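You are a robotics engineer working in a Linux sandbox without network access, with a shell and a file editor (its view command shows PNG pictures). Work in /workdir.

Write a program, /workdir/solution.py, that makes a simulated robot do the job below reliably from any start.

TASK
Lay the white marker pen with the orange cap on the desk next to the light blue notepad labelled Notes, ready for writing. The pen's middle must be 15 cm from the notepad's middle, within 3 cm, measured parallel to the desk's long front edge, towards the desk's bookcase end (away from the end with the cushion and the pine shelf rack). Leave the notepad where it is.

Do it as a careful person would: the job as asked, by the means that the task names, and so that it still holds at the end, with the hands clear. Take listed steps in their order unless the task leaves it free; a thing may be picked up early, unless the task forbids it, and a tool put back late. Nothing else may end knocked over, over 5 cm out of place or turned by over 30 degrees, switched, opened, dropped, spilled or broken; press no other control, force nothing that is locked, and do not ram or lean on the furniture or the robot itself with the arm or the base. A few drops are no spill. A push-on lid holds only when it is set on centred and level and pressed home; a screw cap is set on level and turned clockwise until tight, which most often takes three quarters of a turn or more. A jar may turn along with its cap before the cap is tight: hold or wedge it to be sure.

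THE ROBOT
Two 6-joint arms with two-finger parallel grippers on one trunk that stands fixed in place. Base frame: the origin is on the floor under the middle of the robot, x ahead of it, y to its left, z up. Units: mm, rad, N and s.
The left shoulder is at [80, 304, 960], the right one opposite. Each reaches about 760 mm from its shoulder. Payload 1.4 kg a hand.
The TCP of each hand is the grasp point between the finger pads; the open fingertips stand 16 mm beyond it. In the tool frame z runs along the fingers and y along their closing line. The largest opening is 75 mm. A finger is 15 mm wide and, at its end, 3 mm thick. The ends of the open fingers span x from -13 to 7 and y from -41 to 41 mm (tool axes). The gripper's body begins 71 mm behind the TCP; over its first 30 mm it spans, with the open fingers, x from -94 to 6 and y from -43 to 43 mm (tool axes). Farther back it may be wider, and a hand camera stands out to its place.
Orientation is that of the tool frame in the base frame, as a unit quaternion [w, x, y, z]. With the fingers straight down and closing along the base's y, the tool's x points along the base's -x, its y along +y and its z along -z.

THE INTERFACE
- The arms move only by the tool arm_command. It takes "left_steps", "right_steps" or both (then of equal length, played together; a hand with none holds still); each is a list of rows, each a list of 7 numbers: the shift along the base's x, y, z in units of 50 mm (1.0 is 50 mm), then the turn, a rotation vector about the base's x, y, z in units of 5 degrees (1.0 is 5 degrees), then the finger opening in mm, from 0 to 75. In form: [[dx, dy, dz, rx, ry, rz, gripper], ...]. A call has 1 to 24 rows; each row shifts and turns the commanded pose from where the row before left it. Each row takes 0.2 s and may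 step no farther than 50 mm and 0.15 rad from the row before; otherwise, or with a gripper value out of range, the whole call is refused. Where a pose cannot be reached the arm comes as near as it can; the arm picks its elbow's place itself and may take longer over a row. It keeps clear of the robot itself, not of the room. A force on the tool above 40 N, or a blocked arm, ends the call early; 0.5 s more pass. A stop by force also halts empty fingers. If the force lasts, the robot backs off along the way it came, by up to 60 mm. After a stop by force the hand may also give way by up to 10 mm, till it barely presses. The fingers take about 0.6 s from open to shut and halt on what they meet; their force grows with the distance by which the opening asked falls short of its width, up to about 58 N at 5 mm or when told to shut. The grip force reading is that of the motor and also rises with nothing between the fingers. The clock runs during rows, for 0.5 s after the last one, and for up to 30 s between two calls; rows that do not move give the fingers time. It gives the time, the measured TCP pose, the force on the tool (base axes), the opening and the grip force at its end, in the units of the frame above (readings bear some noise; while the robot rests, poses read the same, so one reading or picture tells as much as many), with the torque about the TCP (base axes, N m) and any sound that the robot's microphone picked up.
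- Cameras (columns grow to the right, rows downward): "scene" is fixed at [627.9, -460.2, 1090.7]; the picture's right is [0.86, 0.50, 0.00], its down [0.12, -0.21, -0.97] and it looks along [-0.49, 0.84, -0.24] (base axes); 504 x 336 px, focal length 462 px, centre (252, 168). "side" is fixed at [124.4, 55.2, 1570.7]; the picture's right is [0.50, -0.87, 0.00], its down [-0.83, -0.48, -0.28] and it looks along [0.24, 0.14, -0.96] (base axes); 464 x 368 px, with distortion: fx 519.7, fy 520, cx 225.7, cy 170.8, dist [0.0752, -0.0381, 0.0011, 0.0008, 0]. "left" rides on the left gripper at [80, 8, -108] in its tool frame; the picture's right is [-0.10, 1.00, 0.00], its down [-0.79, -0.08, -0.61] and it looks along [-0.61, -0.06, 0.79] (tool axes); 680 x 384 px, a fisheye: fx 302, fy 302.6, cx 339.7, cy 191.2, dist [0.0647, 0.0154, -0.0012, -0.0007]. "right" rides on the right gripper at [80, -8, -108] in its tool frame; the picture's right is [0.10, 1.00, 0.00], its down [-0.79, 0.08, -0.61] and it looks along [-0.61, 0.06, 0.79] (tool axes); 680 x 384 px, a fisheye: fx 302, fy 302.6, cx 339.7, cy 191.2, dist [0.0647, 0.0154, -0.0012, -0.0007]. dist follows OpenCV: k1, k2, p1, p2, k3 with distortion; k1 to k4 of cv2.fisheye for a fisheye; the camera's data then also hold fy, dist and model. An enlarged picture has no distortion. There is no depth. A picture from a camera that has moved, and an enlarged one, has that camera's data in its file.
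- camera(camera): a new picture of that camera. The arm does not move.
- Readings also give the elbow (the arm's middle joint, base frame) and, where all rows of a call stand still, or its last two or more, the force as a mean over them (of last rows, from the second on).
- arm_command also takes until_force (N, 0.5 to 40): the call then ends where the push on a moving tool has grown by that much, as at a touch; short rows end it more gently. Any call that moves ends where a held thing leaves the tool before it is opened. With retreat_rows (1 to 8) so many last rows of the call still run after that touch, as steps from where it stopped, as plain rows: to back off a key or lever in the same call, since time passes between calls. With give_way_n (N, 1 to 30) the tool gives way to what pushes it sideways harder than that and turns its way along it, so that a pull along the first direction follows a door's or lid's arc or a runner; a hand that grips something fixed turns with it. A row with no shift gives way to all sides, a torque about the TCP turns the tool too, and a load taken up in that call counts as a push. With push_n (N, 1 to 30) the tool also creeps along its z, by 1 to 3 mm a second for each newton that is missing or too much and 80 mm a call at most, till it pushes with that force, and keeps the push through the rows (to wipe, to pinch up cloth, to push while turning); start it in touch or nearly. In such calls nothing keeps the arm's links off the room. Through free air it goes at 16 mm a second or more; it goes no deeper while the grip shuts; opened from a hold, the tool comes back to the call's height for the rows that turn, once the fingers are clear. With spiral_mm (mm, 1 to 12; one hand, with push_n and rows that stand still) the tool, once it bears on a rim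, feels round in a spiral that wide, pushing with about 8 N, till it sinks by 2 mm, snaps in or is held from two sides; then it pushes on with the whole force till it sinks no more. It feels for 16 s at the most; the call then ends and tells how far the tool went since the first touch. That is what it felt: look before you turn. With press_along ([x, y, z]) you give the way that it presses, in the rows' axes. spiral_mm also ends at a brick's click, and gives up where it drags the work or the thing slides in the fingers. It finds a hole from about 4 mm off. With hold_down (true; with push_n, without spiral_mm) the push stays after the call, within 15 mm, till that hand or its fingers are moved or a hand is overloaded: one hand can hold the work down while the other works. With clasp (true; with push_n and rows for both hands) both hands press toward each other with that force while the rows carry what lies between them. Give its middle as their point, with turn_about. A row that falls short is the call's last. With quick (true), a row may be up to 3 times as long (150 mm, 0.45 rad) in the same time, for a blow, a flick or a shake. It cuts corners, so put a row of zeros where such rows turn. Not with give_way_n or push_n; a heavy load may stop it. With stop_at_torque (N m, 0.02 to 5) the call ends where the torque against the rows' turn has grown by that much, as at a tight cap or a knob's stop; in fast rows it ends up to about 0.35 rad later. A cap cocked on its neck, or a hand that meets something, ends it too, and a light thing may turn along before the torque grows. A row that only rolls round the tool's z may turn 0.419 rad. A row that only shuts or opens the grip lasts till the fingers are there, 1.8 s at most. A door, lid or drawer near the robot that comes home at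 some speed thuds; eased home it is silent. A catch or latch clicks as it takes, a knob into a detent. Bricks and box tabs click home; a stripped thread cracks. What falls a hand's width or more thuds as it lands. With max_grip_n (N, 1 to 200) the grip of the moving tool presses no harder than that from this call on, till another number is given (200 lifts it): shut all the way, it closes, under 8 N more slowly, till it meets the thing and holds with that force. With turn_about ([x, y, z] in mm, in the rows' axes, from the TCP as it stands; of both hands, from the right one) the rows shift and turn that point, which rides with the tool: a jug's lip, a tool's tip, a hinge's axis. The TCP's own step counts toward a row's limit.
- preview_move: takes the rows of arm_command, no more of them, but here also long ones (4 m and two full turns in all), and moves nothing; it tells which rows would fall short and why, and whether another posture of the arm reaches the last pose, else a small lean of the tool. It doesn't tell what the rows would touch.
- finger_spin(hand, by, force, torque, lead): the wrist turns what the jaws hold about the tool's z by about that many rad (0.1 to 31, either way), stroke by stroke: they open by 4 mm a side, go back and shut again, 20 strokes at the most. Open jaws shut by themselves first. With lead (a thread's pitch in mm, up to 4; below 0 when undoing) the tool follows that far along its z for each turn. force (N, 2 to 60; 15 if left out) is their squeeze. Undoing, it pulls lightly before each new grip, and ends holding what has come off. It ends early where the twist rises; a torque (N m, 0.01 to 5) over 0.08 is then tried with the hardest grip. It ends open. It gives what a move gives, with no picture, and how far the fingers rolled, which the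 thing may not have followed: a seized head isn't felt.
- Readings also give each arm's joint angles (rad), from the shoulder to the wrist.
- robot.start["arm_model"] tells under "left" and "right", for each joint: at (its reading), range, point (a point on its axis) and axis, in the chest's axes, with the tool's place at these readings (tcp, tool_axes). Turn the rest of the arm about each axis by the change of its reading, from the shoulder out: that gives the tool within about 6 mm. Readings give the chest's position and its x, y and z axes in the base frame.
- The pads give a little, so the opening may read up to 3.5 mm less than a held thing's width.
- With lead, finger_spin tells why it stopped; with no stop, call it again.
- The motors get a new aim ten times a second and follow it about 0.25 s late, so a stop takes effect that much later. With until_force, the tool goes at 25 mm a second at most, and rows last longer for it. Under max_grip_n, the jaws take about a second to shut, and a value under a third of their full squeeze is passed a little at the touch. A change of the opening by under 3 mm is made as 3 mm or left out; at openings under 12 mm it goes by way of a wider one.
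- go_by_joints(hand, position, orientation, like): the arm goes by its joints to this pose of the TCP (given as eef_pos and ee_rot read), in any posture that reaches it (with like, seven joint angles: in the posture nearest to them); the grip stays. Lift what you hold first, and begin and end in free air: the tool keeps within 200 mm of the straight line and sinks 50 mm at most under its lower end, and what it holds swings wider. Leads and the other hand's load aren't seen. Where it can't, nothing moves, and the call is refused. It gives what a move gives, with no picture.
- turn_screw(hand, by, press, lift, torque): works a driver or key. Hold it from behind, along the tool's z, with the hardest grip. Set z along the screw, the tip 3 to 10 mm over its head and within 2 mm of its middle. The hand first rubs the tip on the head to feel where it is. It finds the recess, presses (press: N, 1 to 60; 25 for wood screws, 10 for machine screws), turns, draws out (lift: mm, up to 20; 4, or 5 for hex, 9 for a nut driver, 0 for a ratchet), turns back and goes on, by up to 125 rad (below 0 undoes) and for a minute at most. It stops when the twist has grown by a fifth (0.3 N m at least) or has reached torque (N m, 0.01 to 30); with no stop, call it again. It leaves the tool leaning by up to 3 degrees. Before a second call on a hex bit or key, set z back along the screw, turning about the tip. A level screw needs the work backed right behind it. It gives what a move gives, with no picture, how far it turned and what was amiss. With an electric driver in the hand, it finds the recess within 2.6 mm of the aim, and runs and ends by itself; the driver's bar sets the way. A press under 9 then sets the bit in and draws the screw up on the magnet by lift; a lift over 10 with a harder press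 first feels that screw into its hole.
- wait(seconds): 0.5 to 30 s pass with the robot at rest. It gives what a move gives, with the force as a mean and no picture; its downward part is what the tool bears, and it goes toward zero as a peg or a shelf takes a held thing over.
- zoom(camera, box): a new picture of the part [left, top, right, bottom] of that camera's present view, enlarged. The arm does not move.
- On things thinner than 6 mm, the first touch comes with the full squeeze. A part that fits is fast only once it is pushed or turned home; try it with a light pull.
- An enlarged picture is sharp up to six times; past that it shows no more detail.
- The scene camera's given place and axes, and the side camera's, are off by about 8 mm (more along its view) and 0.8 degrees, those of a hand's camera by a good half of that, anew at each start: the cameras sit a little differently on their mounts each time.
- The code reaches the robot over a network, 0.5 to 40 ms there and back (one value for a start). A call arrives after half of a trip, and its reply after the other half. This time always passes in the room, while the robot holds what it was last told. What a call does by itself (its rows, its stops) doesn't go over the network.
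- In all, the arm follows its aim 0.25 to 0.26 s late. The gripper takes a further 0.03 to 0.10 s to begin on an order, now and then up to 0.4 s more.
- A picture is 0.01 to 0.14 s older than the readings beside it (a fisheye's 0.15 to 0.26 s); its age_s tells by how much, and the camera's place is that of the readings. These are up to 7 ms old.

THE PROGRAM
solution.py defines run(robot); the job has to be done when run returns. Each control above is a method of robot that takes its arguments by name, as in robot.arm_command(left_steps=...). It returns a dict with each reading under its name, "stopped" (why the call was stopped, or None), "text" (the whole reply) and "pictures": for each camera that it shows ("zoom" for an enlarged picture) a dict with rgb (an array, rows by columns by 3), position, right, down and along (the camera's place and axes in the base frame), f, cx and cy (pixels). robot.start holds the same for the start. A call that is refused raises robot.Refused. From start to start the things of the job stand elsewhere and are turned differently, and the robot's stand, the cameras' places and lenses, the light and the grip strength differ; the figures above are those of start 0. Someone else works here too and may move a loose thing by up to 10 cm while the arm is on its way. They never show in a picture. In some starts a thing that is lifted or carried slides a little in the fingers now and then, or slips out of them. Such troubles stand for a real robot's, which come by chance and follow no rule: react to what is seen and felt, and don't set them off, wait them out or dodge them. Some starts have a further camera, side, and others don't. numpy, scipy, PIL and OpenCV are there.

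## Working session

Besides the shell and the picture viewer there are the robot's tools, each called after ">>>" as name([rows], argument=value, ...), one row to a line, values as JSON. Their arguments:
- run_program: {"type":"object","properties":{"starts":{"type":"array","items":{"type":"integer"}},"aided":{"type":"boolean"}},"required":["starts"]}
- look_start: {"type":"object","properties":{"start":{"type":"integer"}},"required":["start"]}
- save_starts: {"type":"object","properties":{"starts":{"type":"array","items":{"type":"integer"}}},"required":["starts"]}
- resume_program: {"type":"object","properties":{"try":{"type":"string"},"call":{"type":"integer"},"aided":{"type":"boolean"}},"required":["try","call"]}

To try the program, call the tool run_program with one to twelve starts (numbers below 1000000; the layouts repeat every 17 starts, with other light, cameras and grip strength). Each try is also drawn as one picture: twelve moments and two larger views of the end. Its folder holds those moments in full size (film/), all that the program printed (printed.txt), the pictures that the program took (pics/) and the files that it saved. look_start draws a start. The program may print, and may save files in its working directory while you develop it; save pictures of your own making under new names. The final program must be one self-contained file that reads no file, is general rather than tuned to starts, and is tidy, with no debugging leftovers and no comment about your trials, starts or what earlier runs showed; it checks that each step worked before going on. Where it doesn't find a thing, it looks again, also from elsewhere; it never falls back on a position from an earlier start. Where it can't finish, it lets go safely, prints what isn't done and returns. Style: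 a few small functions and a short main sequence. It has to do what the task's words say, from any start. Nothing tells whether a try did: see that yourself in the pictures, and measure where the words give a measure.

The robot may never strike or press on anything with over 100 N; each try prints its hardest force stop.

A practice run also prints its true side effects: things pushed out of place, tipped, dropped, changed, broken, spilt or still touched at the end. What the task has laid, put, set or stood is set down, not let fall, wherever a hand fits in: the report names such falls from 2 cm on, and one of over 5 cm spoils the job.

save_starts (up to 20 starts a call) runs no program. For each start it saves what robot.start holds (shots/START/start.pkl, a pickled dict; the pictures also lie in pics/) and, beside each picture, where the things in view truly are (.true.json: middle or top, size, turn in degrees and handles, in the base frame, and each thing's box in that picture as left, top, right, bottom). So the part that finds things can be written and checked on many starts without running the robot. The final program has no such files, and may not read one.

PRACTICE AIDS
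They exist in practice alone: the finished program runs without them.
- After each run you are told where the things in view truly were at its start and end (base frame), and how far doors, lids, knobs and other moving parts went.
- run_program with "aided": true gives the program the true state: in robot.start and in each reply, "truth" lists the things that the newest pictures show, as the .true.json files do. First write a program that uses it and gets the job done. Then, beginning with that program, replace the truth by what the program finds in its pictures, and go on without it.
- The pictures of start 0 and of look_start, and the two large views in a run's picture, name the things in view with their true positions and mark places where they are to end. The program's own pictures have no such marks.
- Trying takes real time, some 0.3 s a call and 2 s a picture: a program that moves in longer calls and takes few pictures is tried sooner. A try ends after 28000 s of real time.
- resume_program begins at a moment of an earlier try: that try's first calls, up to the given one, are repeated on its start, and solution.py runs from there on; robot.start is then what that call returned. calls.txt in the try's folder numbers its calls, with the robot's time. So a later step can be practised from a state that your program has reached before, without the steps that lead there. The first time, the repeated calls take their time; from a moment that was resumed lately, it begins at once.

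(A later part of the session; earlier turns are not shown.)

View /workdir/view/a.png

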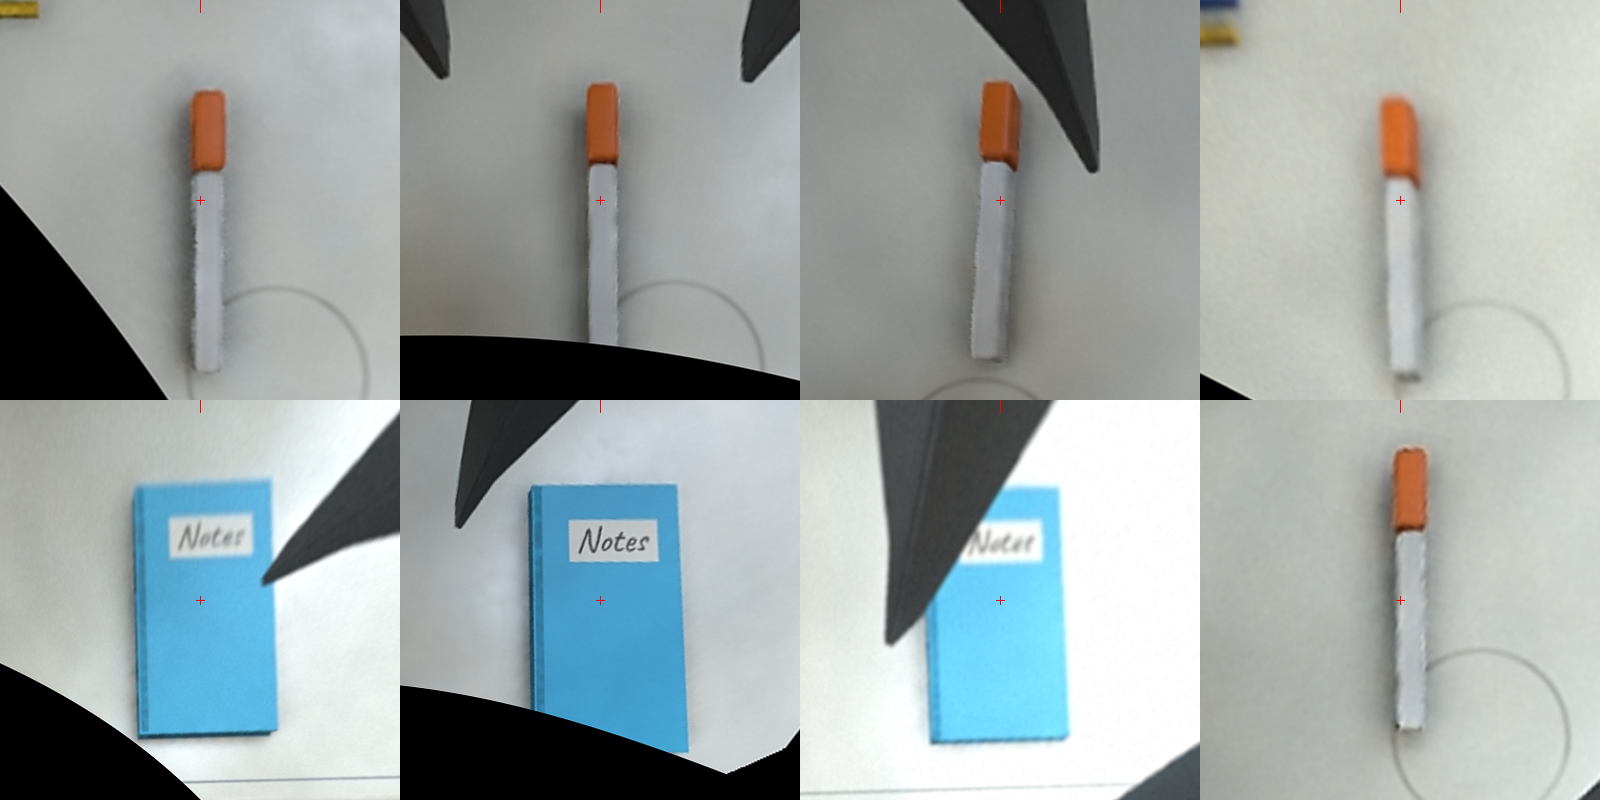

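```bash
cd /workdir; cat > p_vision.py <<'E'
"""Lay the marker pen on the desk 15 cm from the notepad, towards the bookcase end."""
from collections import namedtuple
from itertools import product

import cv2
import numpy as np
from scipy.optimize import least_squares
from scipy.spatial.transform import Rotation

DESK_Z = 760.0                    # nominal; pictures and touch correct it
PAD_HALF, PAD_THICK = np.array([102.5, 55.0]), 8.0
PEN_LENGTH, PEN_THICK, CAP_LENGTH = 140.0, 16.0, 40.0
SPACING = 150.0                   # from the pad's middle to the pen's
CELL = 1.5                        # mm per pixel of the plan view
GRID = np.stack(np.meshgrid(np.arange(120, 1000, CELL), np.arange(-550, 550, CELL)), -1)
HAND_OUTLINE = np.array([[215, 115], [470, 115], [610, 280], [600, 384], [80, 384], [70, 280]])

Thing = namedtuple("Thing", "middle heading")     # heading: of the long axis; a pen's points to its cap


def unit(angle):
    return np.stack([np.cos(angle), np.sin(angle)], -1)


def at_height(xy, z):
    return np.concatenate([xy, np.full(np.shape(xy)[:-1] + (1,), z)], -1)


# ---------------------------------------------------------------- seeing

class View:
    """A picture and its camera, read as a map of the desk top."""

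    def __init__(self, picture, pivot=None):
        self.picture = picture
        self.origin = np.array(picture["position"], float)
        self.axes = np.array([picture[k] for k in ("right", "down", "along")], float)
        self.pivot = self.origin if pivot is None else pivot
        self.white = np.percentile(picture["rgb"].min(2), 90)

    def pixels(self, points):
        p, local = self.picture, (points - self.origin) @ self.axes.T
        off_axis = np.hypot(local[..., 0], local[..., 1]) + 1e-9
        angle = np.minimum(np.arctan2(off_axis, local[..., 2]), 1.5)
        if p.get("model") == "fisheye":
            radius = angle * np.polyval([*p["dist"][::-1], 1], angle ** 2)
        else:
            radius = np.tan(angle)
        return local[..., :2] * (p["f"] * radius / off_axis)[..., None] + [p["cx"], p["cy"]]

    def sample(self, xy, z, image=None):
        """The colours at a grid of places on a level plane; black outside the picture."""
        image = self.picture["rgb"] if image is None else image
        where = self.pixels(at_height(xy, z)).astype(np.float32)
        return cv2.remap(image, where, None, cv2.INTER_LINEAR).astype(np.float32)

    def corrected(self, error):
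        """The camera's place, and the turn of its rays, for an error (tilt x, tilt y, height)."""
        turn = Rotation.from_rotvec([error[0], error[1], 0])
        return self.pivot + turn.apply(self.origin - self.pivot) + [0, 0, error[2]], turn

    def level(self, error):
        self.origin, turn = self.corrected(error)
        self.axes = turn.apply(self.axes)


def blobs(mask, least, most):
    """The mask's patches with an area (mm^2) in this range, largest first."""
    _, labels, stats, _ = cv2.connectedComponentsWithStats(mask.astype(np.uint8))
    area = stats[:, cv2.CC_STAT_AREA] * CELL ** 2
    return [labels == i for i in np.argsort(-area) if i and least < area[i] < most]


def fit_pad(view, outline, start):
    """Fit the pad's box to its outline, together with the camera's error in tilt and height."""
    rays = at_height(outline, DESK_Z + PAD_THICK) - view.origin

    def in_pad_axes(x, z):
        origin, turn = view.corrected(x[3:])
        d = turn.apply(rays)
        offset = origin[:2] + d[:, :2] * ((z - origin[2]) / d[:, 2:]) - x[:2]
        return offset @ unit(np.array([x[2], x[2] + np.pi / 2])).T

    def misfit(x):
        return np.min([(abs(in_pad_axes(x, z)) - PAD_HALF).max(1) for z in (DESK_Z, DESK_Z + PAD_THICK)], 0)

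    fit = least_squares(lambda x: np.r_[misfit(x) / 4, x[3:] / [0.06, 0.06, 8]], [*start, 0, 0, 0],
                        loss="soft_l1", f_scale=0.7, x_scale=[1, 1, 0.01, 0.01, 0.01, 1], max_nfev=40)
    close = abs(misfit(fit.x)) < 3
    local = in_pad_axes(fit.x, DESK_Z + PAD_THICK)[close]
    sides = sum(np.sum(sign * local[:, i] > PAD_HALF[i] - 4) * CELL > 30 for i in (0, 1) for sign in (-1, 1))
    return fit.cost, fit.x, sides if close.mean() > 0.8 else 0


def find_pad(view):
    """The notepad and how many of its sides show. With three or four the view is levelled by it."""
    plan = view.sample(GRID, DESK_Z + PAD_THICK)
    red, green, blue = np.moveaxis(plan, -1, 0)
    light_blue = ((green + blue) / 2 - red > 55) & (blue > green - 5) & (green - red > 35)
    light_blue = cv2.morphologyEx(light_blue.astype(np.uint8), cv2.MORPH_OPEN, np.ones((5, 5)))
    hidden = cv2.dilate(((plan.max(2) < 0.5 * view.white) & (blue - red < 30)).astype(np.uint8), np.ones((9, 9)))
    for blob in blobs(light_blue, 4000, 45000):
        if np.median(blue[blob]) < 0.6 * view.white:
            continue
        contour = max(cv2.findContours(blob.astype(np.uint8), cv2.RETR_EXTERNAL, cv2.CHAIN_APPROX_NONE)[0], key=len)
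        cols, rows = contour[:, 0].T
        outline = GRID[rows, cols][hidden[rows, cols] == 0]
        middle, _, degrees = cv2.minAreaRect(GRID[rows, cols].astype(np.float32))
        if len(outline) < 60:
            continue
        _, x, sides = min((fit_pad(view, outline, [*middle, np.radians(degrees + a)]) for a in (0, 90)),
                          key=lambda fit: fit[0])
        if sides >= 3:
            view.level(x[3:])
        if sides:
            view.err = x[3:]
            return Thing(x[:2], x[2]), sides
    return None, 0


def barrel_heading(view, cap):
    """The heading of the pale bar that ends in this cap, and how clearly it shows."""
    headings = np.radians(np.arange(0, 360, 1.5))
    back, across = np.arange(26, 116, 3.0), np.arange(-15, 15.1, 1.0)
    strips = (cap - unit(headings)[:, None, None] * back[:, None, None]
              + unit(headings + np.pi / 2)[:, None, None] * across[:, None])
    rgb = view.sample(strips.reshape(-1, len(across), 2), DESK_Z + PEN_THICK / 2).reshape(*strips.shape[:3], 3)
    pale = ((rgb.min(3) > 0.3 * view.white) & (rgb.min(3) > 0.6 * rgb.max(3))).all(2)
    grey = np.log(rgb.mean(3) + 1)
    slopes = grey[..., 2:] - grey[..., :-2]
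    scores = [abs(np.median(s[ok], 0)).sum() * ok.mean() ** 0.5 if ok.sum() >= 10 else 0
              for s, ok in zip(slopes, pale)]
    scores = np.convolve(np.r_[scores[-2:], scores, scores[:2]], [1, 2, 3, 2, 1], "valid") / 9
    return headings[np.argmax(scores)], scores.max()


def is_orange(rgb):
    red, green, blue = np.moveaxis(rgb.astype(np.float32), -1, 0)
    return (red - blue > 0.5 * red) & (red - blue > 60) & (green - blue > 0.12 * (red - blue)) \
        & (green - blue < 0.6 * (red - blue))


def find_pen(view):
    """The marker: an orange patch of a cap's size on the pale desk, with a barrel behind it."""
    plan = view.sample(GRID, DESK_Z + PEN_THICK / 2)
    pale = (plan.min(2) > 0.4 * view.white) & (plan.min(2) > 0.65 * plan.max(2))
    orange = cv2.morphologyEx(is_orange(plan).astype(np.uint8), cv2.MORPH_OPEN, np.ones((5, 5)))
    best, best_score = None, 0.0
    view.c = []
    for blob in blobs(orange, 350, 3000):
        near, far = (cv2.dilate(blob.astype(np.uint8), np.ones((n, n))) > 0 for n in (9, 21))
        if pale[far & ~near].mean() < 0.5:
            continue
        cap = GRID[blob].mean(0)
        heading, score = barrel_heading(view, cap)
        view.c.append((cap.round(), round(blob.sum() * CELL ** 2), round(pale[far & ~near].mean(), 2), round(score, 2)))
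        if score > best_score:
            best, best_score = Thing(cap - unit(heading) * (PEN_LENGTH - CAP_LENGTH) / 2, heading), score
    return best


def find_inward(view, pad):
    """The heading square to the desk's front edge, away from the robot.

    That edge is the long straight border, pale on its far side, between the robot and the pad."""
    clear = np.zeros(view.picture["rgb"].shape[:2], np.uint8)
    clear[6:-6, 6:-6] = 255
    if view.picture.get("model") == "fisheye":
        cv2.fillPoly(clear, [HAND_OUTLINE], 0)
    plan = cv2.GaussianBlur(view.sample(GRID, DESK_Z).min(2), (0, 0), 1.5)
    gx, gy = cv2.Sobel(plan, cv2.CV_32F, 1, 0), cv2.Sobel(plan, cv2.CV_32F, 0, 1)
    border = cv2.Canny(gx.astype(np.int16), gy.astype(np.int16), 0.1 * view.white, 0.2 * view.white, L2gradient=True) > 0
    border &= view.sample(GRID, DESK_Z, clear) > 254
    border &= cv2.dilate(plan, np.ones((15, 15))) > 0.55 * view.white
    points, rising = GRID[border], np.arctan2(gy, gx)[border]
    best = np.zeros(len(points), bool)
    for heading in np.radians(np.arange(-90, 90, 1.0)):
        depth, pad_depth = points @ unit(heading), pad.middle @ unit(heading)
        fits = (np.cos(rising - heading) > 0.97) & (depth > max(50, pad_depth - 450)) & (depth < pad_depth - 30)
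        if fits.any():
            counts = np.convolve(np.bincount((depth[fits] / 2).astype(int)), np.ones(3), "same")
            line = fits & (abs(depth - 2 * counts.argmax() - 1) < 3)
            best = max(best, line, key=np.sum)
    view.e = points[best]
    if best.sum() < 2 or np.ptp(points[best], axis=0).max() < 150 or best.sum() * CELL < 150:
        return None
    dx, dy = cv2.fitLine(points[best].astype(np.float32), cv2.DIST_HUBER, 0, 0.01, 0.01)[:2, 0]
    return float(np.arctan(-dx / dy))
E
cat > evalv.py <<'E'
import pickle,json,glob,time,numpy as np
from p_vision import *
np.set_printoptions(suppress=True,precision=1,linewidth=220,legacy='1.25')
def wrap(a,p=360): return (a+p/2)%p-p/2
PADS={0:(561,-26),7:(715,-190)}
for s in range(17):
    d=pickle.load(open(f'shots/{s}/start.pkl','rb'));T={}
    for f in glob.glob(f'shots/{s}/pics/*.true.json'):
        for t in json.load(open(f))['things']: T[t['name']]=t
    pt=np.array(T['jotter']['centre'][:2] if 'jotter' in T else PADS.get(s,(0,0)));yaw=T['marker']['yaw']+90
    for c,p in d['pictures'].items():
        t0=time.process_time()
        v=View(p,np.array(d[c+'_eef_pos']) if c in('left','right') else None)
        pad,n=find_pad(v);pen=find_pen(v);inw=find_inward(v,pad) if pad else None
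        o=f'{s:2} {c:5}'
        o+=f' pad{n} {pad.middle-pt} {wrap(np.degrees(pad.heading)-yaw,180):.1f} e{np.r_[np.degrees(v.err[:2]),v.err[2]]}' if pad else ' nopad'
        if inw is not None: o+=f' | edge {np.degrees(inw)-yaw:.1f} n{len(v.e)}'
        if pen: o+=f" | pen {pen.middle-T['marker']['centre'][:2]} {wrap(np.degrees(pen.heading)-yaw):.0f} {[x[1:] for x in v.c]}"
        print(o)
E
time python3 evalv.py
```

```text
 0 scene nopad | pen [ 1.8 -3.1] 4 [(1226, 1.0, 0.89)]
 0 right pad4 [ 8.3 -0.3] 2.0 e[-0.1 -0.9  2.2] | pen [-3.2 -1.1] 2 [(533, 1.0, 1.78)]
 0 left  pad4 [ 1.9 -6.5] -1.9 e[  1.1  -0.9 -15.5] | edge -2.7 n740 | pen [-4.4  8. ] -3 [(684, 0.99, 2.02)]
 0 side  pad2 [-494.1  101.5] -85.2 e[   0.6    6.3 -699.9] | pen [8.8 1.5] 0 [(551, 1.0, 1.94)]
 1 scene pad4 [ 23.4 -35.1] -1.9 e[ -2.7  -2.1 -41.1] | edge -3.6 n703 | pen [ 10.2 -17.8] 2 [(1588, 0.86, 1.25)]
 1 right pad4 [15.   4.8] 1.4 e[-1.8 -0.9  4. ] | edge 2.6 n204
 1 left  nopad | pen [-20.7  51.1] -58 [(623, 0.7, 0.4)]
 1 side  pad3 [ 1.2 -5.6] -0.2 e[-0.5  0.4 -0.2] | edge -0.3 n425
 2 scene pad2 [ 12.3 -14. ] 1.2 e[ 0.3  0.1 -0.2] | edge 0.5 n498 | pen [  9.7 -17.6] 3 [(904, 1.0, 0.96)]
 2 right nopad
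 2 left  nopad | pen [ 13.  -16.9] 0 [(556, 0.99, 1.04)]
 2 side  pad2 [-148.2   64.8] 85.1 e[   0.2    0.3 -809.1] | edge 0.8 n327 | pen [-5.8  1.1] 0 [(594, 1.0, 2.2)]
 3 scene nopad | pen [-2.8  1.3] 0 [(1267, 1.0, 1.22)]
 3 right pad2 [ 224.4 -102.9] 83.8 e[  50.2    7.  -302.5]
 3 left  nopad | pen [13.7 -7.8] -8 [(634, 0.98, 1.39)]
 3 side  pad4 [ 742.4 -185.8] 0.6 e[-1.3 -0.4 -1.1] | edge 0.4 n529 | pen [  3.3 -21.3] 0 [(461, 0.98, 1.79)]
 4 scene pad2 [ 733.3 -302.7] -0.2 e[ 1.   0.6 -0.2] | edge -2.0 n632 | pen [-2.5 -1.5] 0 [(1053, 1.0, 1.32)]
 4 right nopad | pen [-2.2 16.9] 4 [(1235, 0.52, 0.68), (646, 0.99, 1.54)]
 4 left  pad3 [ 725.8 -329.6] -4.6 e[ 0.7  1.6 -0.3] | edge -4.2 n547 | pen [-2.  -6.9] -4 [(378, 1.0, 1.72)]
 4 side  pad3 [ 741.7 -266.6] -0.6 e[ 2.3  0.6 -2.5] | edge -0.7 n367 | pen [-6.3 38.3] -2 [(551, 0.76, 1.56)]
 5 scene nopad | pen [-9.2  2.2] 3 [(1246, 1.0, 1.02)]
 5 right nopad | pen [16.6 17.8] -2 [(695, 1.0, 1.35)]
 5 left  nopad
 5 side  nopad
 6 scene pad4 [631.  -61.2] 0.7 e[1.  0.1 4.7] | edge 2.4 n574 | pen [-50.6   9.8] 8 [(1634, 1.0, 0.68), (1604, 0.53, 0.37)]
 6 right nopad | pen [  1.2 -15.8] -3 [(542, 1.0, 1.53)]
 6 left  pad3 [ 638.5 -107. ] -4.9 e[-4.3 -4.5  1.1] | edge -6.1 n691 | pen [-11.8   2.4] -9 [(666, 0.99, 2.17)]
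 6 side  pad3 [676.4   0.9] 87.9 e[   4.4   -1.6 -183.9] | edge 0.7 n410
 7 scene pad4 [-37.7   9.2] 1.9 e[  3.7   2.5 -42.4] | edge 4.3 n701 | pen [-62.5  30.1] -3 [(1868, 1.0, 1.21)]
 7 right pad1 [-71.5  -1.2] 1.6 e[-4.7 -2.3  1.6] | edge -3.9 n197
 7 left  nopad | pen [ 26.1 -27.2] -6 [(716, 1.0, 1.44)]
 7 side  pad4 [-1.   9.7] -0.1 e[  0.1  -1.  -19.3] | edge 0.2 n629 | pen [-3.6  7.3] -2 [(468, 1.0, 1.51)]
 8 scene nopad | pen [-27.1   3. ] 3 [(1150, 0.99, 0.87)]
 8 right pad2 [382.9   0.2] -6.5 e[   0.4   33.4 -296.7] | pen [5.8 3.6] 2 [(644, 0.89, 1.85)]
 8 left  pad3 [685.5  -2.6] -0.8 e[-2.  -1.7  0.6] | edge -1.3 n862 | pen [ 3.9 -4.3] 2 [(718, 0.9, 1.43)]
 8 side  pad4 [663.7  13.6] 1.0 e[-1.4 -0.  -2.2] | edge 0.6 n458 | pen [ -5.5 -14.1] 2 [(490, 1.0, 1.82)]
 9 scene nopad | pen [1.3 7.5] 0 [(1030, 1.0, 1.25)]
 9 right pad4 [ 10.9 -17.6] -2.9 e[-2.1 -1.1  1. ] | edge -3.5 n166 | pen [16.3  2.8] -4 [(2547, 0.56, 0.88), (619, 0.98, 2.12)]
 9 left  pad3 [  3.4 -21.2] -1.1 e[-1.5  1.6 -0.2] | edge -1.4 n501 | pen [ 0.1 -7.4] -3 [(695, 0.99, 1.72), (572, 0.8, 1.05)]
 9 side  pad3 [ 11.4 -21.6] 0.7 e[-1.6 -0.3  0.7] | edge -0.0 n299 | pen [  5.2 -16.8] -2 [(572, 0.96, 2.17)]
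10 scene pad4 [ 14.  -12.9] 0.4 e[-0.3 -0.3 -2.6] | edge 0.5 n451 | pen [10.4 -7.8] 0 [(803, 1.0, 1.22)]
10 right pad4 [ 7.  19.6] 4.1 e[-1.6  2.2 -0.5] | edge 4.2 n516 | pen [-15.4   6.1] 8 [(873, 1.0, 1.33)]
10 left  pad4 [12.8 -7.8] 0.9 e[2.2 0.4 1.2] | edge 1.3 n609 | pen [ 4.7 -4.8] 0 [(547, 1.0, 1.23)]
10 side  nopad | pen [ 4.6 -2.8] 0 [(524, 1.0, 1.63)]
11 scene nopad | pen [-14.   13.8] 4 [(1325, 0.99, 0.77)]
11 right pad1 [-182.6   57.1] -81.3 e[-14.4   9.9  -6.5] | edge -3.8 n175 | pen [ 335.3 -787.6] 114 [(1413, 0.51, 0.78)]
11 left  pad4 [ -34.1 -112.3] -0.1 e[ 10.2  14.1 293.8] | edge 3.3 n643 | pen [62.  80.9] -6 [(783, 0.91, 1.77)]
11 side  pad2 [-516.2  211.2] 90.0 e[   0.9    3.9 -730.3]
12 scene pad2 [536.3  78.3] -89.6 e[   0.1   -0.2 -348.8] | pen [2.1 6. ] 2 [(1040, 1.0, 1.18)]
12 right pad4 [ 9.4 -1.7] -1.4 e[-2.1  2.3  3.7] | edge -1.0 n208
12 left  nopad | pen [ 19.2 -26.1] -6 [(362, 1.0, 0.57)]
12 side  nopad | pen [2.2 4.6] 0 [(554, 1.0, 1.4)]
13 scene nopad | pen [  5.2 -16.4] 2 [(1166, 1.0, 0.95)]
13 right pad4 [676.9 -96. ] -5.7 e[-1.7 -0.2  5.8] | edge -4.8 n231
13 left  nopad | pen [ 285.5 -466.9] -105 [(1235, 0.51, 0.66)]
13 side  pad4 [678.1 -84.4] 0.6 e[-1.2 -0.6  2.6] | edge -91.1 n220 | pen [  1.4 -10.2] 0 [(556, 0.97, 1.72)]
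14 scene nopad | pen [-1.6  4.3] 2 [(992, 1.0, 1.44)]
14 right pad4 [ 718.3 -156.4] -0.9 e[-3.4  1.8 -1.8] | edge -0.4 n200
14 left  nopad | pen [ 0.2 -0.9] 2 [(1274, 0.59, 0.26), (718, 1.0, 0.84)]
14 side  pad3 [ 701.5 -128.9] -0.4 e[ 2.3  1.2 -2. ] | edge -0.4 n337 | pen [-17.2  26.3] -2 [(511, 1.0, 1.8)]
15 scene nopad | pen [-3.2 16.3] 3 [(1431, 1.0, 1.04)]
15 right pad1 [ 216.3 -147.8] -86.8 e[  42.8   17.7 -329.9] | edge -49.2 n111
15 left  nopad | pen [-47.4  43.3] 2 [(428, 1.0, 2.04)]
15 side  pad3 [ 699.1 -271.2] 0.3 e[0.1 0.1 0.2] | edge 0.2 n605
16 scene pad1 [-0.4 -3.3] -0.1 e[ 0.   0.2 -0.1] | edge -0.2 n385 | pen [ 4.4 -0.2] 2 [(934, 1.0, 1.49)]
16 right pad4 [ 7.5 -4.6] -1.2 e[-2.4  0.9  3.3] | edge -3.5 n200
16 left  pad2 [ -2.8 -13.5] 0.1 e[ 0.5 -1.1  0.3] | edge -0.3 n273 | pen [-18.1  -2.1] -6 [(513, 1.0, 1.4)]
16 side  nopad | pen [3.7 7.4] 0 [(526, 1.0, 1.85)]
real	0m17.921s
user	0m16.644s
sys	0m1.814s
```

```bash
cd /workdir; cat > p_motion.py <<'E'


# ---------------------------------------------------------------- moving

class Trouble(Exception):
    """A step did not work."""


def tool_rotation(heading, tilt):
    """Fingers down, closing across the heading and leaning towards it by tilt."""
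    return Rotation.from_euler("yz", [np.pi - tilt, heading])


class Arm:
    def __init__(self, robot, side, readings):
        self.robot, self.side, self.readings = robot, side, readings
        self.model = {k: np.array(v) for k, v in robot.start["arm_model"][side].items()}
        self.chest = np.array(robot.start["chest position"])
        self.shoulder = self.chest + self.model["point"][0]
        self.opening = 75.0

    position = property(lambda self: np.array(self.readings[self.side + "_eef_pos"]))
    rotation = property(lambda self: Rotation.from_quat(np.roll(self.readings[self.side + "_ee_rot"], -1)))
    holds_pen = property(lambda self: 9 < self.readings[self.side + "_finger_gap"] < 23)

    def forward(self, joints):
        """The tool's place and axes at these joint angles, and their Jacobian."""
        turn, shift, points, axes = np.eye(3), self.chest, [], []
        steps = Rotation.from_rotvec(self.model["axis"] * (joints - self.model["at"])[:, None]).as_matrix()
        for point, axis, step in zip(self.model["point"], self.model["axis"], steps):
            points.append(turn @ point + shift)
            axes.append(turn @ axis)
            turn, shift = turn @ step, turn @ (point - step @ point) + shift
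        tcp = turn @ self.model["tcp"] + shift
        return tcp, turn @ self.model["tool_axes"].T, np.c_[np.cross(axes, tcp - points), 200 * np.array(axes)].T

    def reaches(self, position, rotation, spare=10.0):
        """Whether the arm gets to this pose with some reach and joint travel to spare."""
        outward = position - self.shoulder
        position = position + spare * outward / np.linalg.norm(outward)
        low, high = self.model["range"].T
        joints, margin = self.model["at"], np.minimum(0.05, (high - low) / 2)
        for _ in range(25):
            tcp, axes, jacobian = self.forward(joints)
            miss = np.r_[position - tcp, 200 * (rotation * Rotation.from_matrix(axes).inv()).as_rotvec()]
            if np.linalg.norm(miss) < 1:
                return True
            change = np.linalg.solve(jacobian.T @ jacobian + 50 * np.eye(7), jacobian.T @ miss)
            joints = np.clip(joints + change / max(1, abs(change).max() / 0.4), low + margin, high - margin)
        return False

    def command(self, rows, **options):
        self.readings.update(self.robot.arm_command(**{self.side + "_steps": rows}, **options))
        return self.readings["stopped"]

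    def shift(self, shift, turn=(0, 0, 0), stride=35.0, **options):
        """Go straight by shift (mm) and turn (rotation vector); tells why it stopped early, if it did."""
        count = int(min(24, 1 + max(np.linalg.norm(shift) / stride, np.linalg.norm(turn) / 0.11)))
        row = [*np.divide(shift, 50 * count), *np.degrees(turn) / (5 * count), self.opening]
        return self.command([[float(v) for v in row]] * count, **options)

    def move(self, position, rotation, within=10.0, stride=35.0):
        for _ in range(3):
            if self.shift(position - self.position, (rotation * self.rotation.inv()).as_rotvec(), stride):
                raise Trouble(f"the {self.side} arm was stopped: {self.readings['stopped']}")
            miss = np.linalg.norm(position - self.position)
            if miss < within and (rotation * self.rotation.inv()).magnitude() < 0.06:
                return
        if miss > within + 10:
            raise Trouble(f"the {self.side} arm fell {miss:.0f} mm short")

    def set_fingers(self, opening):
        self.opening = opening
        self.shift((0, 0, 0), max_grip_n=GRIP_FORCE)

    def touch_down(self, height):
        """Sink until the desk, expected with the TCP at this height, is felt; then take the weight off."""
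        for _ in range(3):
            felt = self.shift((0, 0, height - 20 - self.position[2]), stride=6, until_force=7)
            if not felt or self.position[2] < height + 12:
                break
        self.shift((0, 0, 3))
        return bool(felt)

    def rise(self, height):
        """Go up to this height, drawing in a little for an arm at full stretch."""
        if self.position[2] < height - 10:
            inward = (self.shoulder - self.position)[:2]
            up = height - self.position[2]
            self.shift([*(0.25 * max(0, up - 30) * inward / np.linalg.norm(inward)), up], stride=20)

    def park(self):
        place = np.array([300, 1.1 * self.shoulder[1], DESK_Z + 220])
        if np.linalg.norm(place - self.position) > 25:
            self.rise(DESK_Z + 110)
            self.move(place, tool_rotation(0, 0), within=20)

    def view(self):
        self.readings.update(self.robot.wait(seconds=0.5))
        return View(self.robot.camera(camera=self.side)["pictures"][self.side], self.position)


# ---------------------------------------------------------------- planning

Grasp = namedtuple("Grasp", "arm turn tilt back")     # the hand's heading and hold, relative to the pen


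def hand_pose(grasp, middle, heading, lift=0.0):
    """The TCP pose that holds a pen with this middle along this heading, lifted off the desk."""
    rotation = tool_rotation(heading, grasp.tilt)
    hold = at_height(middle - unit(heading) * (grasp.back + 0.25 * max(0, lift - 40)), DESK_Z + 7 + lift)
    return hold - rotation.apply([0, 0, 10]), rotation


def plan_carry(arms, pen, goal):
    """The most upright, most central grasp that takes the pen to the goal, or else nearest to it."""
    def serves(grasp, middle, heading):
        return all(grasp.arm.reaches(*hand_pose(grasp, middle, heading, lift)) for lift in (0, HOVER))

    options = product(arms, np.radians([0, 180, -20, 20, 160, 200]), np.radians(np.arange(0, 41, 5)), (0, 20, 35, 48))
    grasps = sorted((Grasp(*o) for o in options),
                    key=lambda g: np.degrees(g.tilt) + 0.4 * g.back + 90 * abs(np.sin(g.turn)))
    picks = []
    for grasp in grasps:
        if serves(grasp, pen.middle, pen.heading + grasp.turn):
            picks.append(grasp)
            if serves(grasp, *goal):
                return grasp, goal
    for share, grasp in product((0.8, 0.6, 0.4), picks):
        stopover = Thing(pen.middle + share * (goal.middle - pen.middle), goal.heading)
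        if serves(grasp, *stopover):
            return grasp, stopover
    raise Trouble("the pen or its place is out of reach")


def take_turn(arms, arm):
    for other in arms:
        if other is not arm:
            other.park()
    arm.rise(DESK_Z + 110)


def look_at(arms, target, heading, distance=400.0):
    """A picture of this spot along this heading, from as steeply above as either hand gets."""
    for tilt, arm in product(np.radians([0, 8, 16, 24, 32]), sorted(arms, key=lambda a: abs(a.shoulder[1] - target[1]))):
        rotation = tool_rotation(heading, tilt)
        position = at_height(target, DESK_Z) - rotation.apply(CAMERA_PLACE + distance * SIGHT_LINE)
        if position[0] > 250 and position[2] > DESK_Z + 100 and arm.reaches(position, rotation):
            take_turn(arms, arm)
            arm.opening = 75.0
            arm.move(position, rotation, within=20)
            return arm.view()
    return None
E
cat > p_const.py <<'E'

GRIP_FORCE, PICK_OPENING, HOVER, CARRY = 30.0, 50.0, 100.0, 28.0
CAMERA_PLACE, SIGHT_LINE = np.array([80.0, 0, -108]), np.array([-0.545, 0, 0.839])
E
cat > p_rec.py <<'E'


class _Rec:
    def __init__(self, robot):
        self._r, self.start, self.Refused, self.log, self.tag = robot, robot.start, robot.Refused, [], ''
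    def __getattr__(self, name):
        def call(**k):
            import inspect
            r = getattr(self._r, name)(**k)
            tag = self.tag or '>'.join(f.function for f in inspect.stack(0)[1:6][::-1] if f.function not in ('run', '_run', '<module>'))
            self.log.append((tag, name, k, r))
            return r
        return call
_run = run
def run(robot):
    import pickle
    rec = _Rec(robot)
    try:
        _run(rec)
    finally:
        pickle.dump((rec.start, rec.log), open('log.pkl', 'wb'))
E
cat > p_aided.py <<'E'


def run(robot):
    import time
    np.set_printoptions(suppress=True, precision=1, legacy='1.25')
    readings = dict(robot.start)
    arms = [Arm(robot, side, readings) for side in ("left", "right")]
    T = {}
    def truth():
        for t in readings['truth']: T[t['name']] = t
        return Thing(np.array(T['marker']['centre'][:2]), np.radians(T['marker']['yaw'] + 90))
    def view(arm, tag):
        robot.tag = tag; v = arm.view(); readings['truth'] = robot.log[-1][3]['truth']; robot.tag = ''
        pen = truth()
        print(tag, arm.side, arm.position, 'gap', readings[arm.side + '_finger_gap'], 'pen', T['marker']['centre'], T['marker']['yaw'], T['marker']['tilt'])
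        return pen
    truth()
    for a in arms: a.park()
    for a in arms: view(a, 'park')
    inward = np.radians(T['white desk wing']['yaw'] + 90)
    def overview():
        robot.tag = 'overview'
        c = np.array(T['jotter']['centre'][:2]) if 'jotter' in T else np.array([700., -200])
        v = look_at(arms, c + 60 * unit(inward + np.pi / 2), inward); robot.tag = ''
        readings['truth'] = robot.log[-1][3]['truth']
        print('overview', v and v.origin, v and v.axes[2])
        return truth()
    for attempt in range(4):
        pen = overview()
        goal = Thing(np.array(T['jotter']['centre'][:2]) + 150 * unit(inward + np.pi / 2), inward)
        print('pen', pen, 'goal', goal.middle, 'off', pen.middle - goal.middle)
        if np.linalg.norm(pen.middle - goal.middle) < 15: break
        t0 = time.process_time()
        g, to = plan_carry(arms, pen, goal); arm = g.arm
        print('plan', arm.side, np.degrees(g[1:3]), g.back, to.middle, round(time.process_time() - t0, 1))
        take_turn(arms, arm); arm.opening = PICK_OPENING
        arm.move(*hand_pose(g, pen.middle, pen.heading + g.turn, HOVER)); pen = view(arm, 'hover')
        arm.move(*hand_pose(g, pen.middle, pen.heading + g.turn, 38), within=5); p2 = view(arm, 'low')
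        if np.linalg.norm(p2.middle - pen.middle) > 10: continue
        z = hand_pose(g, *pen)[0][2]
        print('felt', arm.touch_down(z), arm.position[2] - z); p2 = view(arm, 'bottom')
        if np.linalg.norm(p2.middle - pen.middle) > 10: continue
        arm.set_fingers(0); view(arm, 'shut'); dz = arm.position[2] - z
        arm.shift((0, 0, CARRY), stride=10); view(arm, 'lifted')
        arm.move(*hand_pose(g, *to, CARRY + dz), within=5, stride=20); view(arm, 'carried')
        if arm.holds_pen:
            print('felt', arm.touch_down(z + dz), arm.position[2] - z); view(arm, 'down')
        arm.set_fingers(40); view(arm, 'opened')
        arm.rise(DESK_Z + 110)
    for a in arms: a.park()
E
cat p_vision.py p_const.py p_motion.py p_aided.py p_rec.py > solution.py; python3 -c "import solution"
```

```text
(no output)
```

>>> run_program(starts=[7,5], aided=true)

```text
start 7: the program ran to its end; ended at 125 s after 126 calls; force stops 0; side effects: none; picture: runs/004_start7/film.png
truly, at the start (base frame, mm): marker middle [683.0, -4.0, 768.0], turned -45.0 degrees; white desk wing top [742.0, 35.0, 760.0], turned -45.0 degrees; blunt pencil middle [344.0, 342.0, 764.0], turned 46.0 degrees; blunt pencil middle [359.0, 356.0, 764.0], turned 46.0 degrees; blunt pencil middle [373.0, 370.0, 764.0], turned 45.0 degrees; desk stamp drawer middle [477.0, 146.0, 650.0], slid to 0.0 (shut 0.0, open 360.0); adder equals key middle [519.0, 385.0, 795.0], slid to -0.0 (shut 0.0, open 3.0); adder plus key middle [541.0, 364.0, 795.0], slid to -0.0 (shut 0.0, open 3.0); adder zero key middle [498.0, 406.0, 795.0], slid to -0.0 (shut 0.0, open 3.0); adder clear key middle [477.0, 427.0, 795.0], slid to -0.0 (shut 0.0, open 3.0)
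truly, at the end (base frame, mm): marker middle [683.0, -4.0, 768.0], turned -45.0 degrees; white desk wing top [742.0, 35.0, 760.0], turned -45.0 degrees; blunt pencil middle [344.0, 342.0, 764.0], turned 46.0 degrees; blunt pencil middle [359.0, 356.0, 764.0], turned 46.0 degrees; blunt pencil middle [373.0, 370.0, 764.0], turned 45.0 degrees; adder clear key middle [477.0, 427.0, 795.0], slid to -0.0 (shut 0.0, open 3.0); adder zero key middle [498.0, 406.0, 795.0], slid to -0.0 (shut 0.0, open 3.0); adder equals key middle [519.0, 385.0, 795.0], slid to -0.0 (shut 0.0, open 3.0); adder one key middle [498.0, 449.0, 801.0], slid to -0.0 (shut 0.0, open 3.0); adder two key middle [519.0, 427.0, 801.0], slid to -0.0 (shut 0.0, open 3.0); adder plus key middle [541.0, 364.0, 795.0], slid to -0.0 (shut 0.0, open 3.0); adder three key middle [541.0, 406.0, 801.0], slid to -0.0 (shut 0.0, open 3.0); adder four key middle [519.0, 470.0, 807.0], slid to -0.0 (shut 0.0, open 3.0); adder five key middle [541.0, 449.0, 807.0], slid to -0.0 (shut 0.0, open 3.0); adder minus key middle [562.0, 385.0, 801.0], slid to -0.0 (shut 0.0, open 3.0); adder six key middle [562.0, 427.0, 807.0], slid to -0.0 (shut 0.0, open 3.0)
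truly, parts that move: desk stamp drawer slides from 0 (shut) to 360 (open) mm: 0 at the start, 0 to 0 on the way, 0 at the end; adder equals key slides from 0 (shut) to 3 (open) mm: -0 at the start, -0 to -0 on the way, -0 at the end; adder plus key slides from 0 (shut) to 3 (open) mm: -0 at the start, -0 to -0 on the way, -0 at the end; adder zero key slides from 0 (shut) to 3 (open) mm: -0 at the start, -0 to -0 on the way, -0 at the end; adder clear key slides from 0 (shut) to 3 (open) mm: -0 at the start, -0 to -0 on the way, -0 at the end; adder one key slides from 0 (shut) to 3 (open) mm: -0 at the start, -0 to -0 on the way, -0 at the end; adder two key slides from 0 (shut) to 3 (open) mm: -0 at the start, -0 to -0 on the way, -0 at the end; adder three key slides from 0 (shut) to 3 (open) mm: -0 at the start, -0 to -0 on the way, -0 at the end
pen [683.0, -4.0, 768.0] -45.0 0
lifted right [636.8 -27.2 831.2] gap 0.0 pen [683.0, -4.0, 768.0] -45.0 0
carried right [ 566.4 -127.4  846.4] gap 0.0 pen [683.0, -4.0, 768.0] -45.0 0
opened right [ 565.9 -127.2  846.3] gap 40.0 pen [683.0, -4.0, 768.0] -45.0 0
overview [ 464.3 -366.5 1034.7] [ 0.5  0.6 -0.6]
pen Thing(middle=array([683.,  -4.]), heading=0.7853981633974483) goal [608.9 -83.9] off [74.1 79.9]
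plan right [-20.  40.] 48 [608.9 -83.9] 2.3
hover right [618.6 -36.6 874.1] gap 50.1 pen [683.0, -4.0, 768.0] -45.0 0
low right [633.9 -27.7 811.3] gap 50.1 pen [683.0, -4.0, 768.0] -45.0 0
felt True 30.539555568810215
bottom right [635.  -26.9 805.1] gap 50.1 pen [683.0, -4.0, 768.0] -45.0 0
shut right [633.4 -27.8 804. ] gap 0.0 pen [683.0, -4.0, 768.0] -45.0 0
lifted right [633.7 -27.5 827.5] gap 0.0 pen [683.0, -4.0, 768.0] -45.0 0
carried right [ 567.8 -124.5  836.3] gap 0.0 pen [683.0, -4.0, 768.0] -45.0 0
opened right [ 567.6 -123.9  836. ] gap 40.0 pen [683.0, -4.0, 768.0] -45.0 0
overview [ 467.1 -364.5 1031.1] [ 0.5  0.6 -0.6]
pen Thing(middle=array([683.,  -4.]), heading=0.7853981633974483) goal [608.9 -83.9] off [74.1 79.9]
plan right [-20.  40.] 48 [608.9 -83.9] 2.2
hover right [619.  -35.4 878. ] gap 50.1 pen [683.0, -4.0, 768.0] -45.0 0
low right [636.8 -26.4 814. ] gap 50.1 pen [683.0, -4.0, 768.0] -45.0 0
felt True 31.83955556881017
bottom right [638.  -25.8 806.6] gap 50.1 pen [683.0, -4.0, 768.0] -45.0 0
shut right [637.  -26.3 807.7] gap 0.0 pen [683.0, -4.0, 768.0] -45.0 0
lifted right [636.8 -26.9 825.8] gap 0.0 pen [683.0, -4.0, 768.0] -45.0 0
carried right [ 566.4 -125.8  837.7] gap 0.0 pen [683.0, -4.0, 768.0] -45.0 0
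opened right [ 566.5 -125.9  837.8] gap 40.0 pen [683.0, -4.0, 768.0] -45.0 0
overview [ 464.2 -365.5 1034.2] [ 0.5  0.6 -0.6]
pen Thing(middle=array([683.,  -4.]), heading=0.7853981633974483) goal [608.9 -83.9] off [74.1 79.9]
plan right [-20.  40.] 48 [608.9 -83.9] 2.2
hover right [622.1 -35.  873.4] gap 49.8 pen [683.0, -4.0, 768.0] -45.0 0
low right [633.1 -29.1 810.4] gap 49.8 pen [683.0, -4.0, 768.0] -45.0 0
felt True 15.139555568810124
bottom right [637.6 -26.5 789.6] gap 49.8 pen [683.0, -4.0, 768.0] -45.0 0
shut right [637.8 -26.  792.3] gap 0.0 pen [683.0, -4.0, 768.0] -45.0 0
lifted right [634.3 -27.8 807.4] gap 0.0 pen [683.0, -4.0, 768.0] -45.0 0
carried right [ 570.3 -124.   824.3] gap 0.0 pen [683.0, -4.0, 768.0] -45.0 0
opened right [ 570.3 -124.   824.2] gap 40.0 pen [683.0, -4.0, 768.0] -45.0 0

start 5: the program ran to its end; ended at 46 s after 45 calls; force stops 0; side effects: marker was let fall 4 cm into its place; picture: runs/004_start5/film.png
truly, at the start (base frame, mm): marker middle [344.0, 178.0, 768.0], turned -45.0 degrees; white desk wing top [742.0, 36.0, 760.0], turned -45.0 degrees; blunt pencil middle [344.0, 342.0, 764.0], turned 46.0 degrees; blunt pencil middle [358.0, 356.0, 764.0], turned 46.0 degrees; blunt pencil middle [373.0, 370.0, 764.0], turned 46.0 degrees; adder equals key middle [519.0, 385.0, 795.0], slid to -0.0 (shut 0.0, open 3.0); adder zero key middle [498.0, 406.0, 795.0], slid to -0.0 (shut 0.0, open 3.0); adder plus key middle [540.0, 364.0, 795.0], slid to -0.0 (shut 0.0, open 3.0); adder clear key middle [477.0, 428.0, 795.0], slid to -0.0 (shut 0.0, open 3.0); letter scale switch middle [592.0, 286.0, 793.0], slid to 0.0 (shut 0.0, open 14.0); jotter middle [650.0, -92.0, 764.0], turned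 -45.0 degrees; desk stamp drawer middle [477.0, 146.0, 650.0], slid to 0.0 (shut 0.0, open 360.0); adder three key middle [540.0, 406.0, 801.0], slid to -0.0 (shut 0.0, open 3.0); adder two key middle [519.0, 428.0, 801.0], slid to -0.0 (shut 0.0, open 3.0); adder minus key middle [562.0, 385.0, 801.0], slid to -0.0 (shut 0.0, open 3.0); adder one key middle [498.0, 449.0, 801.0], slid to -0.0 (shut 0.0, open 3.0)
truly, at the end (base frame, mm): marker middle [541.0, 16.0, 768.0], turned -43.0 degrees; white desk wing top [742.0, 36.0, 760.0], turned -45.0 degrees; blunt pencil middle [344.0, 342.0, 764.0], turned 46.0 degrees; blunt pencil middle [358.0, 356.0, 764.0], turned 46.0 degrees; blunt pencil middle [373.0, 370.0, 764.0], turned 46.0 degrees; adder clear key middle [477.0, 428.0, 795.0], slid to -0.0 (shut 0.0, open 3.0); adder zero key middle [498.0, 406.0, 795.0], slid to -0.0 (shut 0.0, open 3.0); adder one key middle [498.0, 449.0, 801.0], slid to -0.0 (shut 0.0, open 3.0); adder equals key middle [519.0, 385.0, 795.0], slid to -0.0 (shut 0.0, open 3.0); adder two key middle [519.0, 428.0, 801.0], slid to -0.0 (shut 0.0, open 3.0); adder plus key middle [540.0, 364.0, 795.0], slid to -0.0 (shut 0.0, open 3.0); adder three key middle [540.0, 406.0, 801.0], slid to -0.0 (shut 0.0, open 3.0); adder four key middle [519.0, 470.0, 807.0], slid to -0.0 (shut 0.0, open 3.0); adder five key middle [540.0, 449.0, 807.0], slid to -0.0 (shut 0.0, open 3.0); adder minus key middle [562.0, 385.0, 801.0], slid to -0.0 (shut 0.0, open 3.0); adder six key middle [562.0, 428.0, 807.0], slid to -0.0 (shut 0.0, open 3.0)
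truly, parts that move: adder equals key slides from 0 (shut) to 3 (open) mm: -0 at the start, -0 to -0 on the way, -0 at the end; adder zero key slides from 0 (shut) to 3 (open) mm: -0 at the start, -0 to -0 on the way, -0 at the end; adder plus key slides from 0 (shut) to 3 (open) mm: -0 at the start, -0 to -0 on the way, -0 at the end; adder clear key slides from 0 (shut) to 3 (open) mm: -0 at the start, -0 to -0 on the way, -0 at the end; letter scale switch slides from 0 (shut) to 14 (open) mm: 0 at the start, 0 to 0 on the way, 0 at the end; desk stamp drawer slides from 0 (shut) to 360 (open) mm: 0 at the start, 0 to 0 on the way, 0 at the end; adder three key slides from 0 (shut) to 3 (open) mm: -0 at the start, -0 to -0 on the way, -0 at the end; adder two key slides from 0 (shut) to 3 (open) mm: -0 at the start, -0 to -0 on the way, -0 at the end
park left [296.3 331.8 982.4] gap 74.9 pen [344.0, 178.0, 768.0] -45.0 0
park right [ 298.5 -330.9  976.3] gap 74.9 pen [344.0, 178.0, 768.0] -45.0 0
overview [ 397.9 -271.1 1027.3] [ 0.5  0.6 -0.6]
pen Thing(middle=array([344., 178.]), heading=0.7853981633974483) goal [543.9  14.1] off [-199.9  163.9]
plan right [ 0. 25.] 0 [543.9  14.1] 0.4
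hover right [332.5 166.7 879.1] gap 50.0 pen [344.0, 178.0, 768.0] -45.0 0
low right [339.7 173.  808. ] gap 50.0 pen [344.0, 178.0, 768.0] -45.0 0
felt True 8.336922129633535
bottom right [342.  175.3 784.4] gap 50.0 pen [344.0, 178.0, 768.0] -45.0 0
shut right [342.7 176.5 785.6] gap 13.3 pen [347.0, 175.0, 768.0] -43.0 0
lifted right [341.2 173.5 807.9] gap 13.3 pen [345.0, 172.0, 790.0] -43.0 1
carried right [539.4  12.6 813.8] gap 13.3 pen [542.0, 15.0, 800.0] -43.0 0
felt True 43.73692212963351
down right [539.5  11.2 819.7] gap 13.3 pen [542.0, 13.0, 806.0] -43.0 0
opened right [538.9  11.9 819.6] gap 40.3 pen [541.0, 16.0, 768.0] -43.0 0
overview [ 406.1 -267.9 1026. ] [ 0.5  0.6 -0.6]
pen Thing(middle=array([541.,  16.]), heading=0.8203047484373349) goal [543.9  14.1] off [-2.9  1.9]
```

```bash
cd /workdir; cat > calls.py <<'E'
import pickle,sys,numpy as np
np.set_printoptions(suppress=True,precision=1,legacy='1.25')
st,log=pickle.load(open(sys.argv[1]+'/log.pkl','rb'))
a,b=(int(x) for x in sys.argv[2:4]) if len(sys.argv)>3 else (0,999)
for i,(tag,name,k,r) in enumerate(log):
    if not a<=i<=b or name!='arm_command': continue
    h='left' if 'left_steps' in k else 'right';rows=np.array(k[h+'_steps'])
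    t=[l[:110] for l in r['text'].split('\n') if not l.startswith(('left_','right_','chest','clock')) and 'allow a turn' not in l]
    print(i,tag[-28:],h[0],len(rows),rows[:,:3].sum(0)*50,{x:y for x,y in k.items() if 'steps' not in x},'t',r['clock'],'->',r[h+'_eef_pos'],'F',r[h+'_wrist_force'],'g',r[h+'_finger_gap'],t)
E
python3 calls.py runs/004_start5 8 38 | cut -c1-250; echo; python3 calls.py runs/004_start7 8 26 | cut -c1-250
```

```text
9 move>shift>command r 12 [-138.   355.3  -69.4] {} t 12.5 -> [333.7, 166.2, 879.4] F [-1.5, -2.5, -0.6] g 50.0 []
12 move>shift>command r 2 [  8.5   8.3 -65. ] {} t 14.5 -> [340.5, 178.2, 818.9] F [-5.5, -11.2, -0.5] g 50.0 []
13 move>shift>command r 1 [ 0.5 -3.2 -4.8] {} t 15.3 -> [339.1, 173.9, 807.2] F [1.8, 4.0, 0.7] g 50.0 []
14 move>shift>command r 1 [1.9 1.1 6.9] {} t 16.0 -> [339.8, 173.1, 808.3] F [3.4, 8.8, -0.2] g 50.0 []
17 touch_down>shift>command r 9 [  0.    0.  -51.9] {'until_force': 7} t 19.3 -> [342.7, 175.8, 784.5] F [0.4, 1.0, -1.4] g 50.0 ['stopped in row 7 (right hand): the force on the tool changed by as much as was asked; the commanded pose now l']
18 touch_down>shift>command r 1 [0. 0. 3.] {} t 20.1 -> [342.0, 175.2, 784.4] F [-0.2, -1.0, -1.0] g 50.0 []
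21 set_fingers>shift>command r 1 [0. 0. 0.] {'max_grip_n': 30.0} t 23.5 -> [342.9, 176.4, 785.7] F [1.7, 3.8, -0.2] g 13.3 []
24 shift>command r 3 [ 0.  0. 28.] {} t 25.8 -> [341.1, 173.4, 807.9] F [0.7, 0.2, -2.1] g 13.3 []
27 move>shift>command r 13 [ 199.7 -162.4    5.7] {} t 30.2 -> [544.2, 15.8, 828.2] F [9.4, 7.0, 0.2] g 13.3 []
28 move>shift>command r 1 [ -3.3  -4.7 -14.6] {} t 31.0 -> [539.5, 12.7, 814.2] F [4.5, 3.0, 1.1] g 13.3 []
31 touch_down>shift>command r 9 [  0.    0.  -48.2] {'until_force': 7} t 33.0 -> [538.2, 12.1, 815.1] F [-4.7, -2.7, -0.2] g 13.3 ['stopped in row 2 (right hand): the force on the tool changed by as much as was asked; the commanded pose now l']
32 touch_down>shift>command r 9 [  0.    0.  -49.5] {'until_force': 7} t 33.9 -> [539.3, 11.4, 815.5] F [-2.0, -0.6, 0.4] g 13.3 ['stopped in row 1 (right hand): the force on the tool changed by as much as was asked; the commanded pose now l']
33 touch_down>shift>command r 9 [  0.    0.  -49.9] {'until_force': 7} t 34.8 -> [538.9, 11.3, 815.5] F [-5.4, -4.1, -1.7] g 13.3 ['stopped in row 2 (right hand): the force on the tool changed by as much as was asked; the commanded pose now l']
34 touch_down>shift>command r 1 [0. 0. 3.] {} t 35.5 -> [539.4, 11.3, 819.8] F [-9.1, -4.9, -1.7] g 13.3 []
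37 set_fingers>shift>command r 1 [0. 0. 0.] {'max_grip_n': 30.0} t 38.0 -> [538.9, 11.9, 819.6] F [0.7, 0.3, -0.1] g 40.3 []

9 move>shift>command r 9 [100.9 265.1 -67.4] {} t 14.2 -> [619.6, -29.5, 879.3] F [3.0, 1.8, 0.3] g 50.1 []
12 move>shift>command r 2 [ 13.5   2.8 -66.5] {} t 16.2 -> [630.7, -26.1, 807.8] F [-12.6, -5.4, 0.6] g 50.1 []
13 move>shift>command r 1 [ 3.  -0.9  4.9] {} t 16.9 -> [636.3, -26.2, 812.1] F [4.2, 3.3, 0.0] g 50.1 []
16 touch_down>shift>command r 10 [  0.    0.  -57.2] {'until_force': 7} t 19.2 -> [638.1, -25.5, 813.1] F [-10.9, -5.7, 0.9] g 50.1 ['stopped in row 3 (right hand): the force on the tool changed by as much as was asked; the commanded pose now l']
17 touch_down>shift>command r 10 [  0.    0.  -58.4] {'until_force': 7} t 20.2 -> [637.7, -25.7, 812.1] F [-2.0, -1.4, 0.4] g 50.1 ['stopped in row 2 (right hand): the force on the tool changed by as much as was asked; the commanded pose now l']
18 touch_down>shift>command r 10 [  0.    0.  -57.4] {'until_force': 7} t 21.1 -> [637.6, -25.6, 812.1] F [-0.4, -0.7, -0.2] g 50.1 ['stopped in row 2 (right hand): the force on the tool changed by as much as was asked; the commanded pose now l']
19 touch_down>shift>command r 1 [0. 0. 3.] {} t 21.8 -> [638.1, -26.2, 813.6] F [-5.9, -3.1, 0.6] g 50.1 []
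22 set_fingers>shift>command r 1 [0. 0. 0.] {'max_grip_n': 30.0} t 25.7 -> [638.2, -26.4, 814.4] F [0.8, 1.5, -0.7] g 0.0 []
25 shift>command r 3 [ 0.  0. 28.] {} t 27.9 -> [636.6, -27.5, 829.9] F [0.7, 0.2, -1.6] g 0.0 []
```

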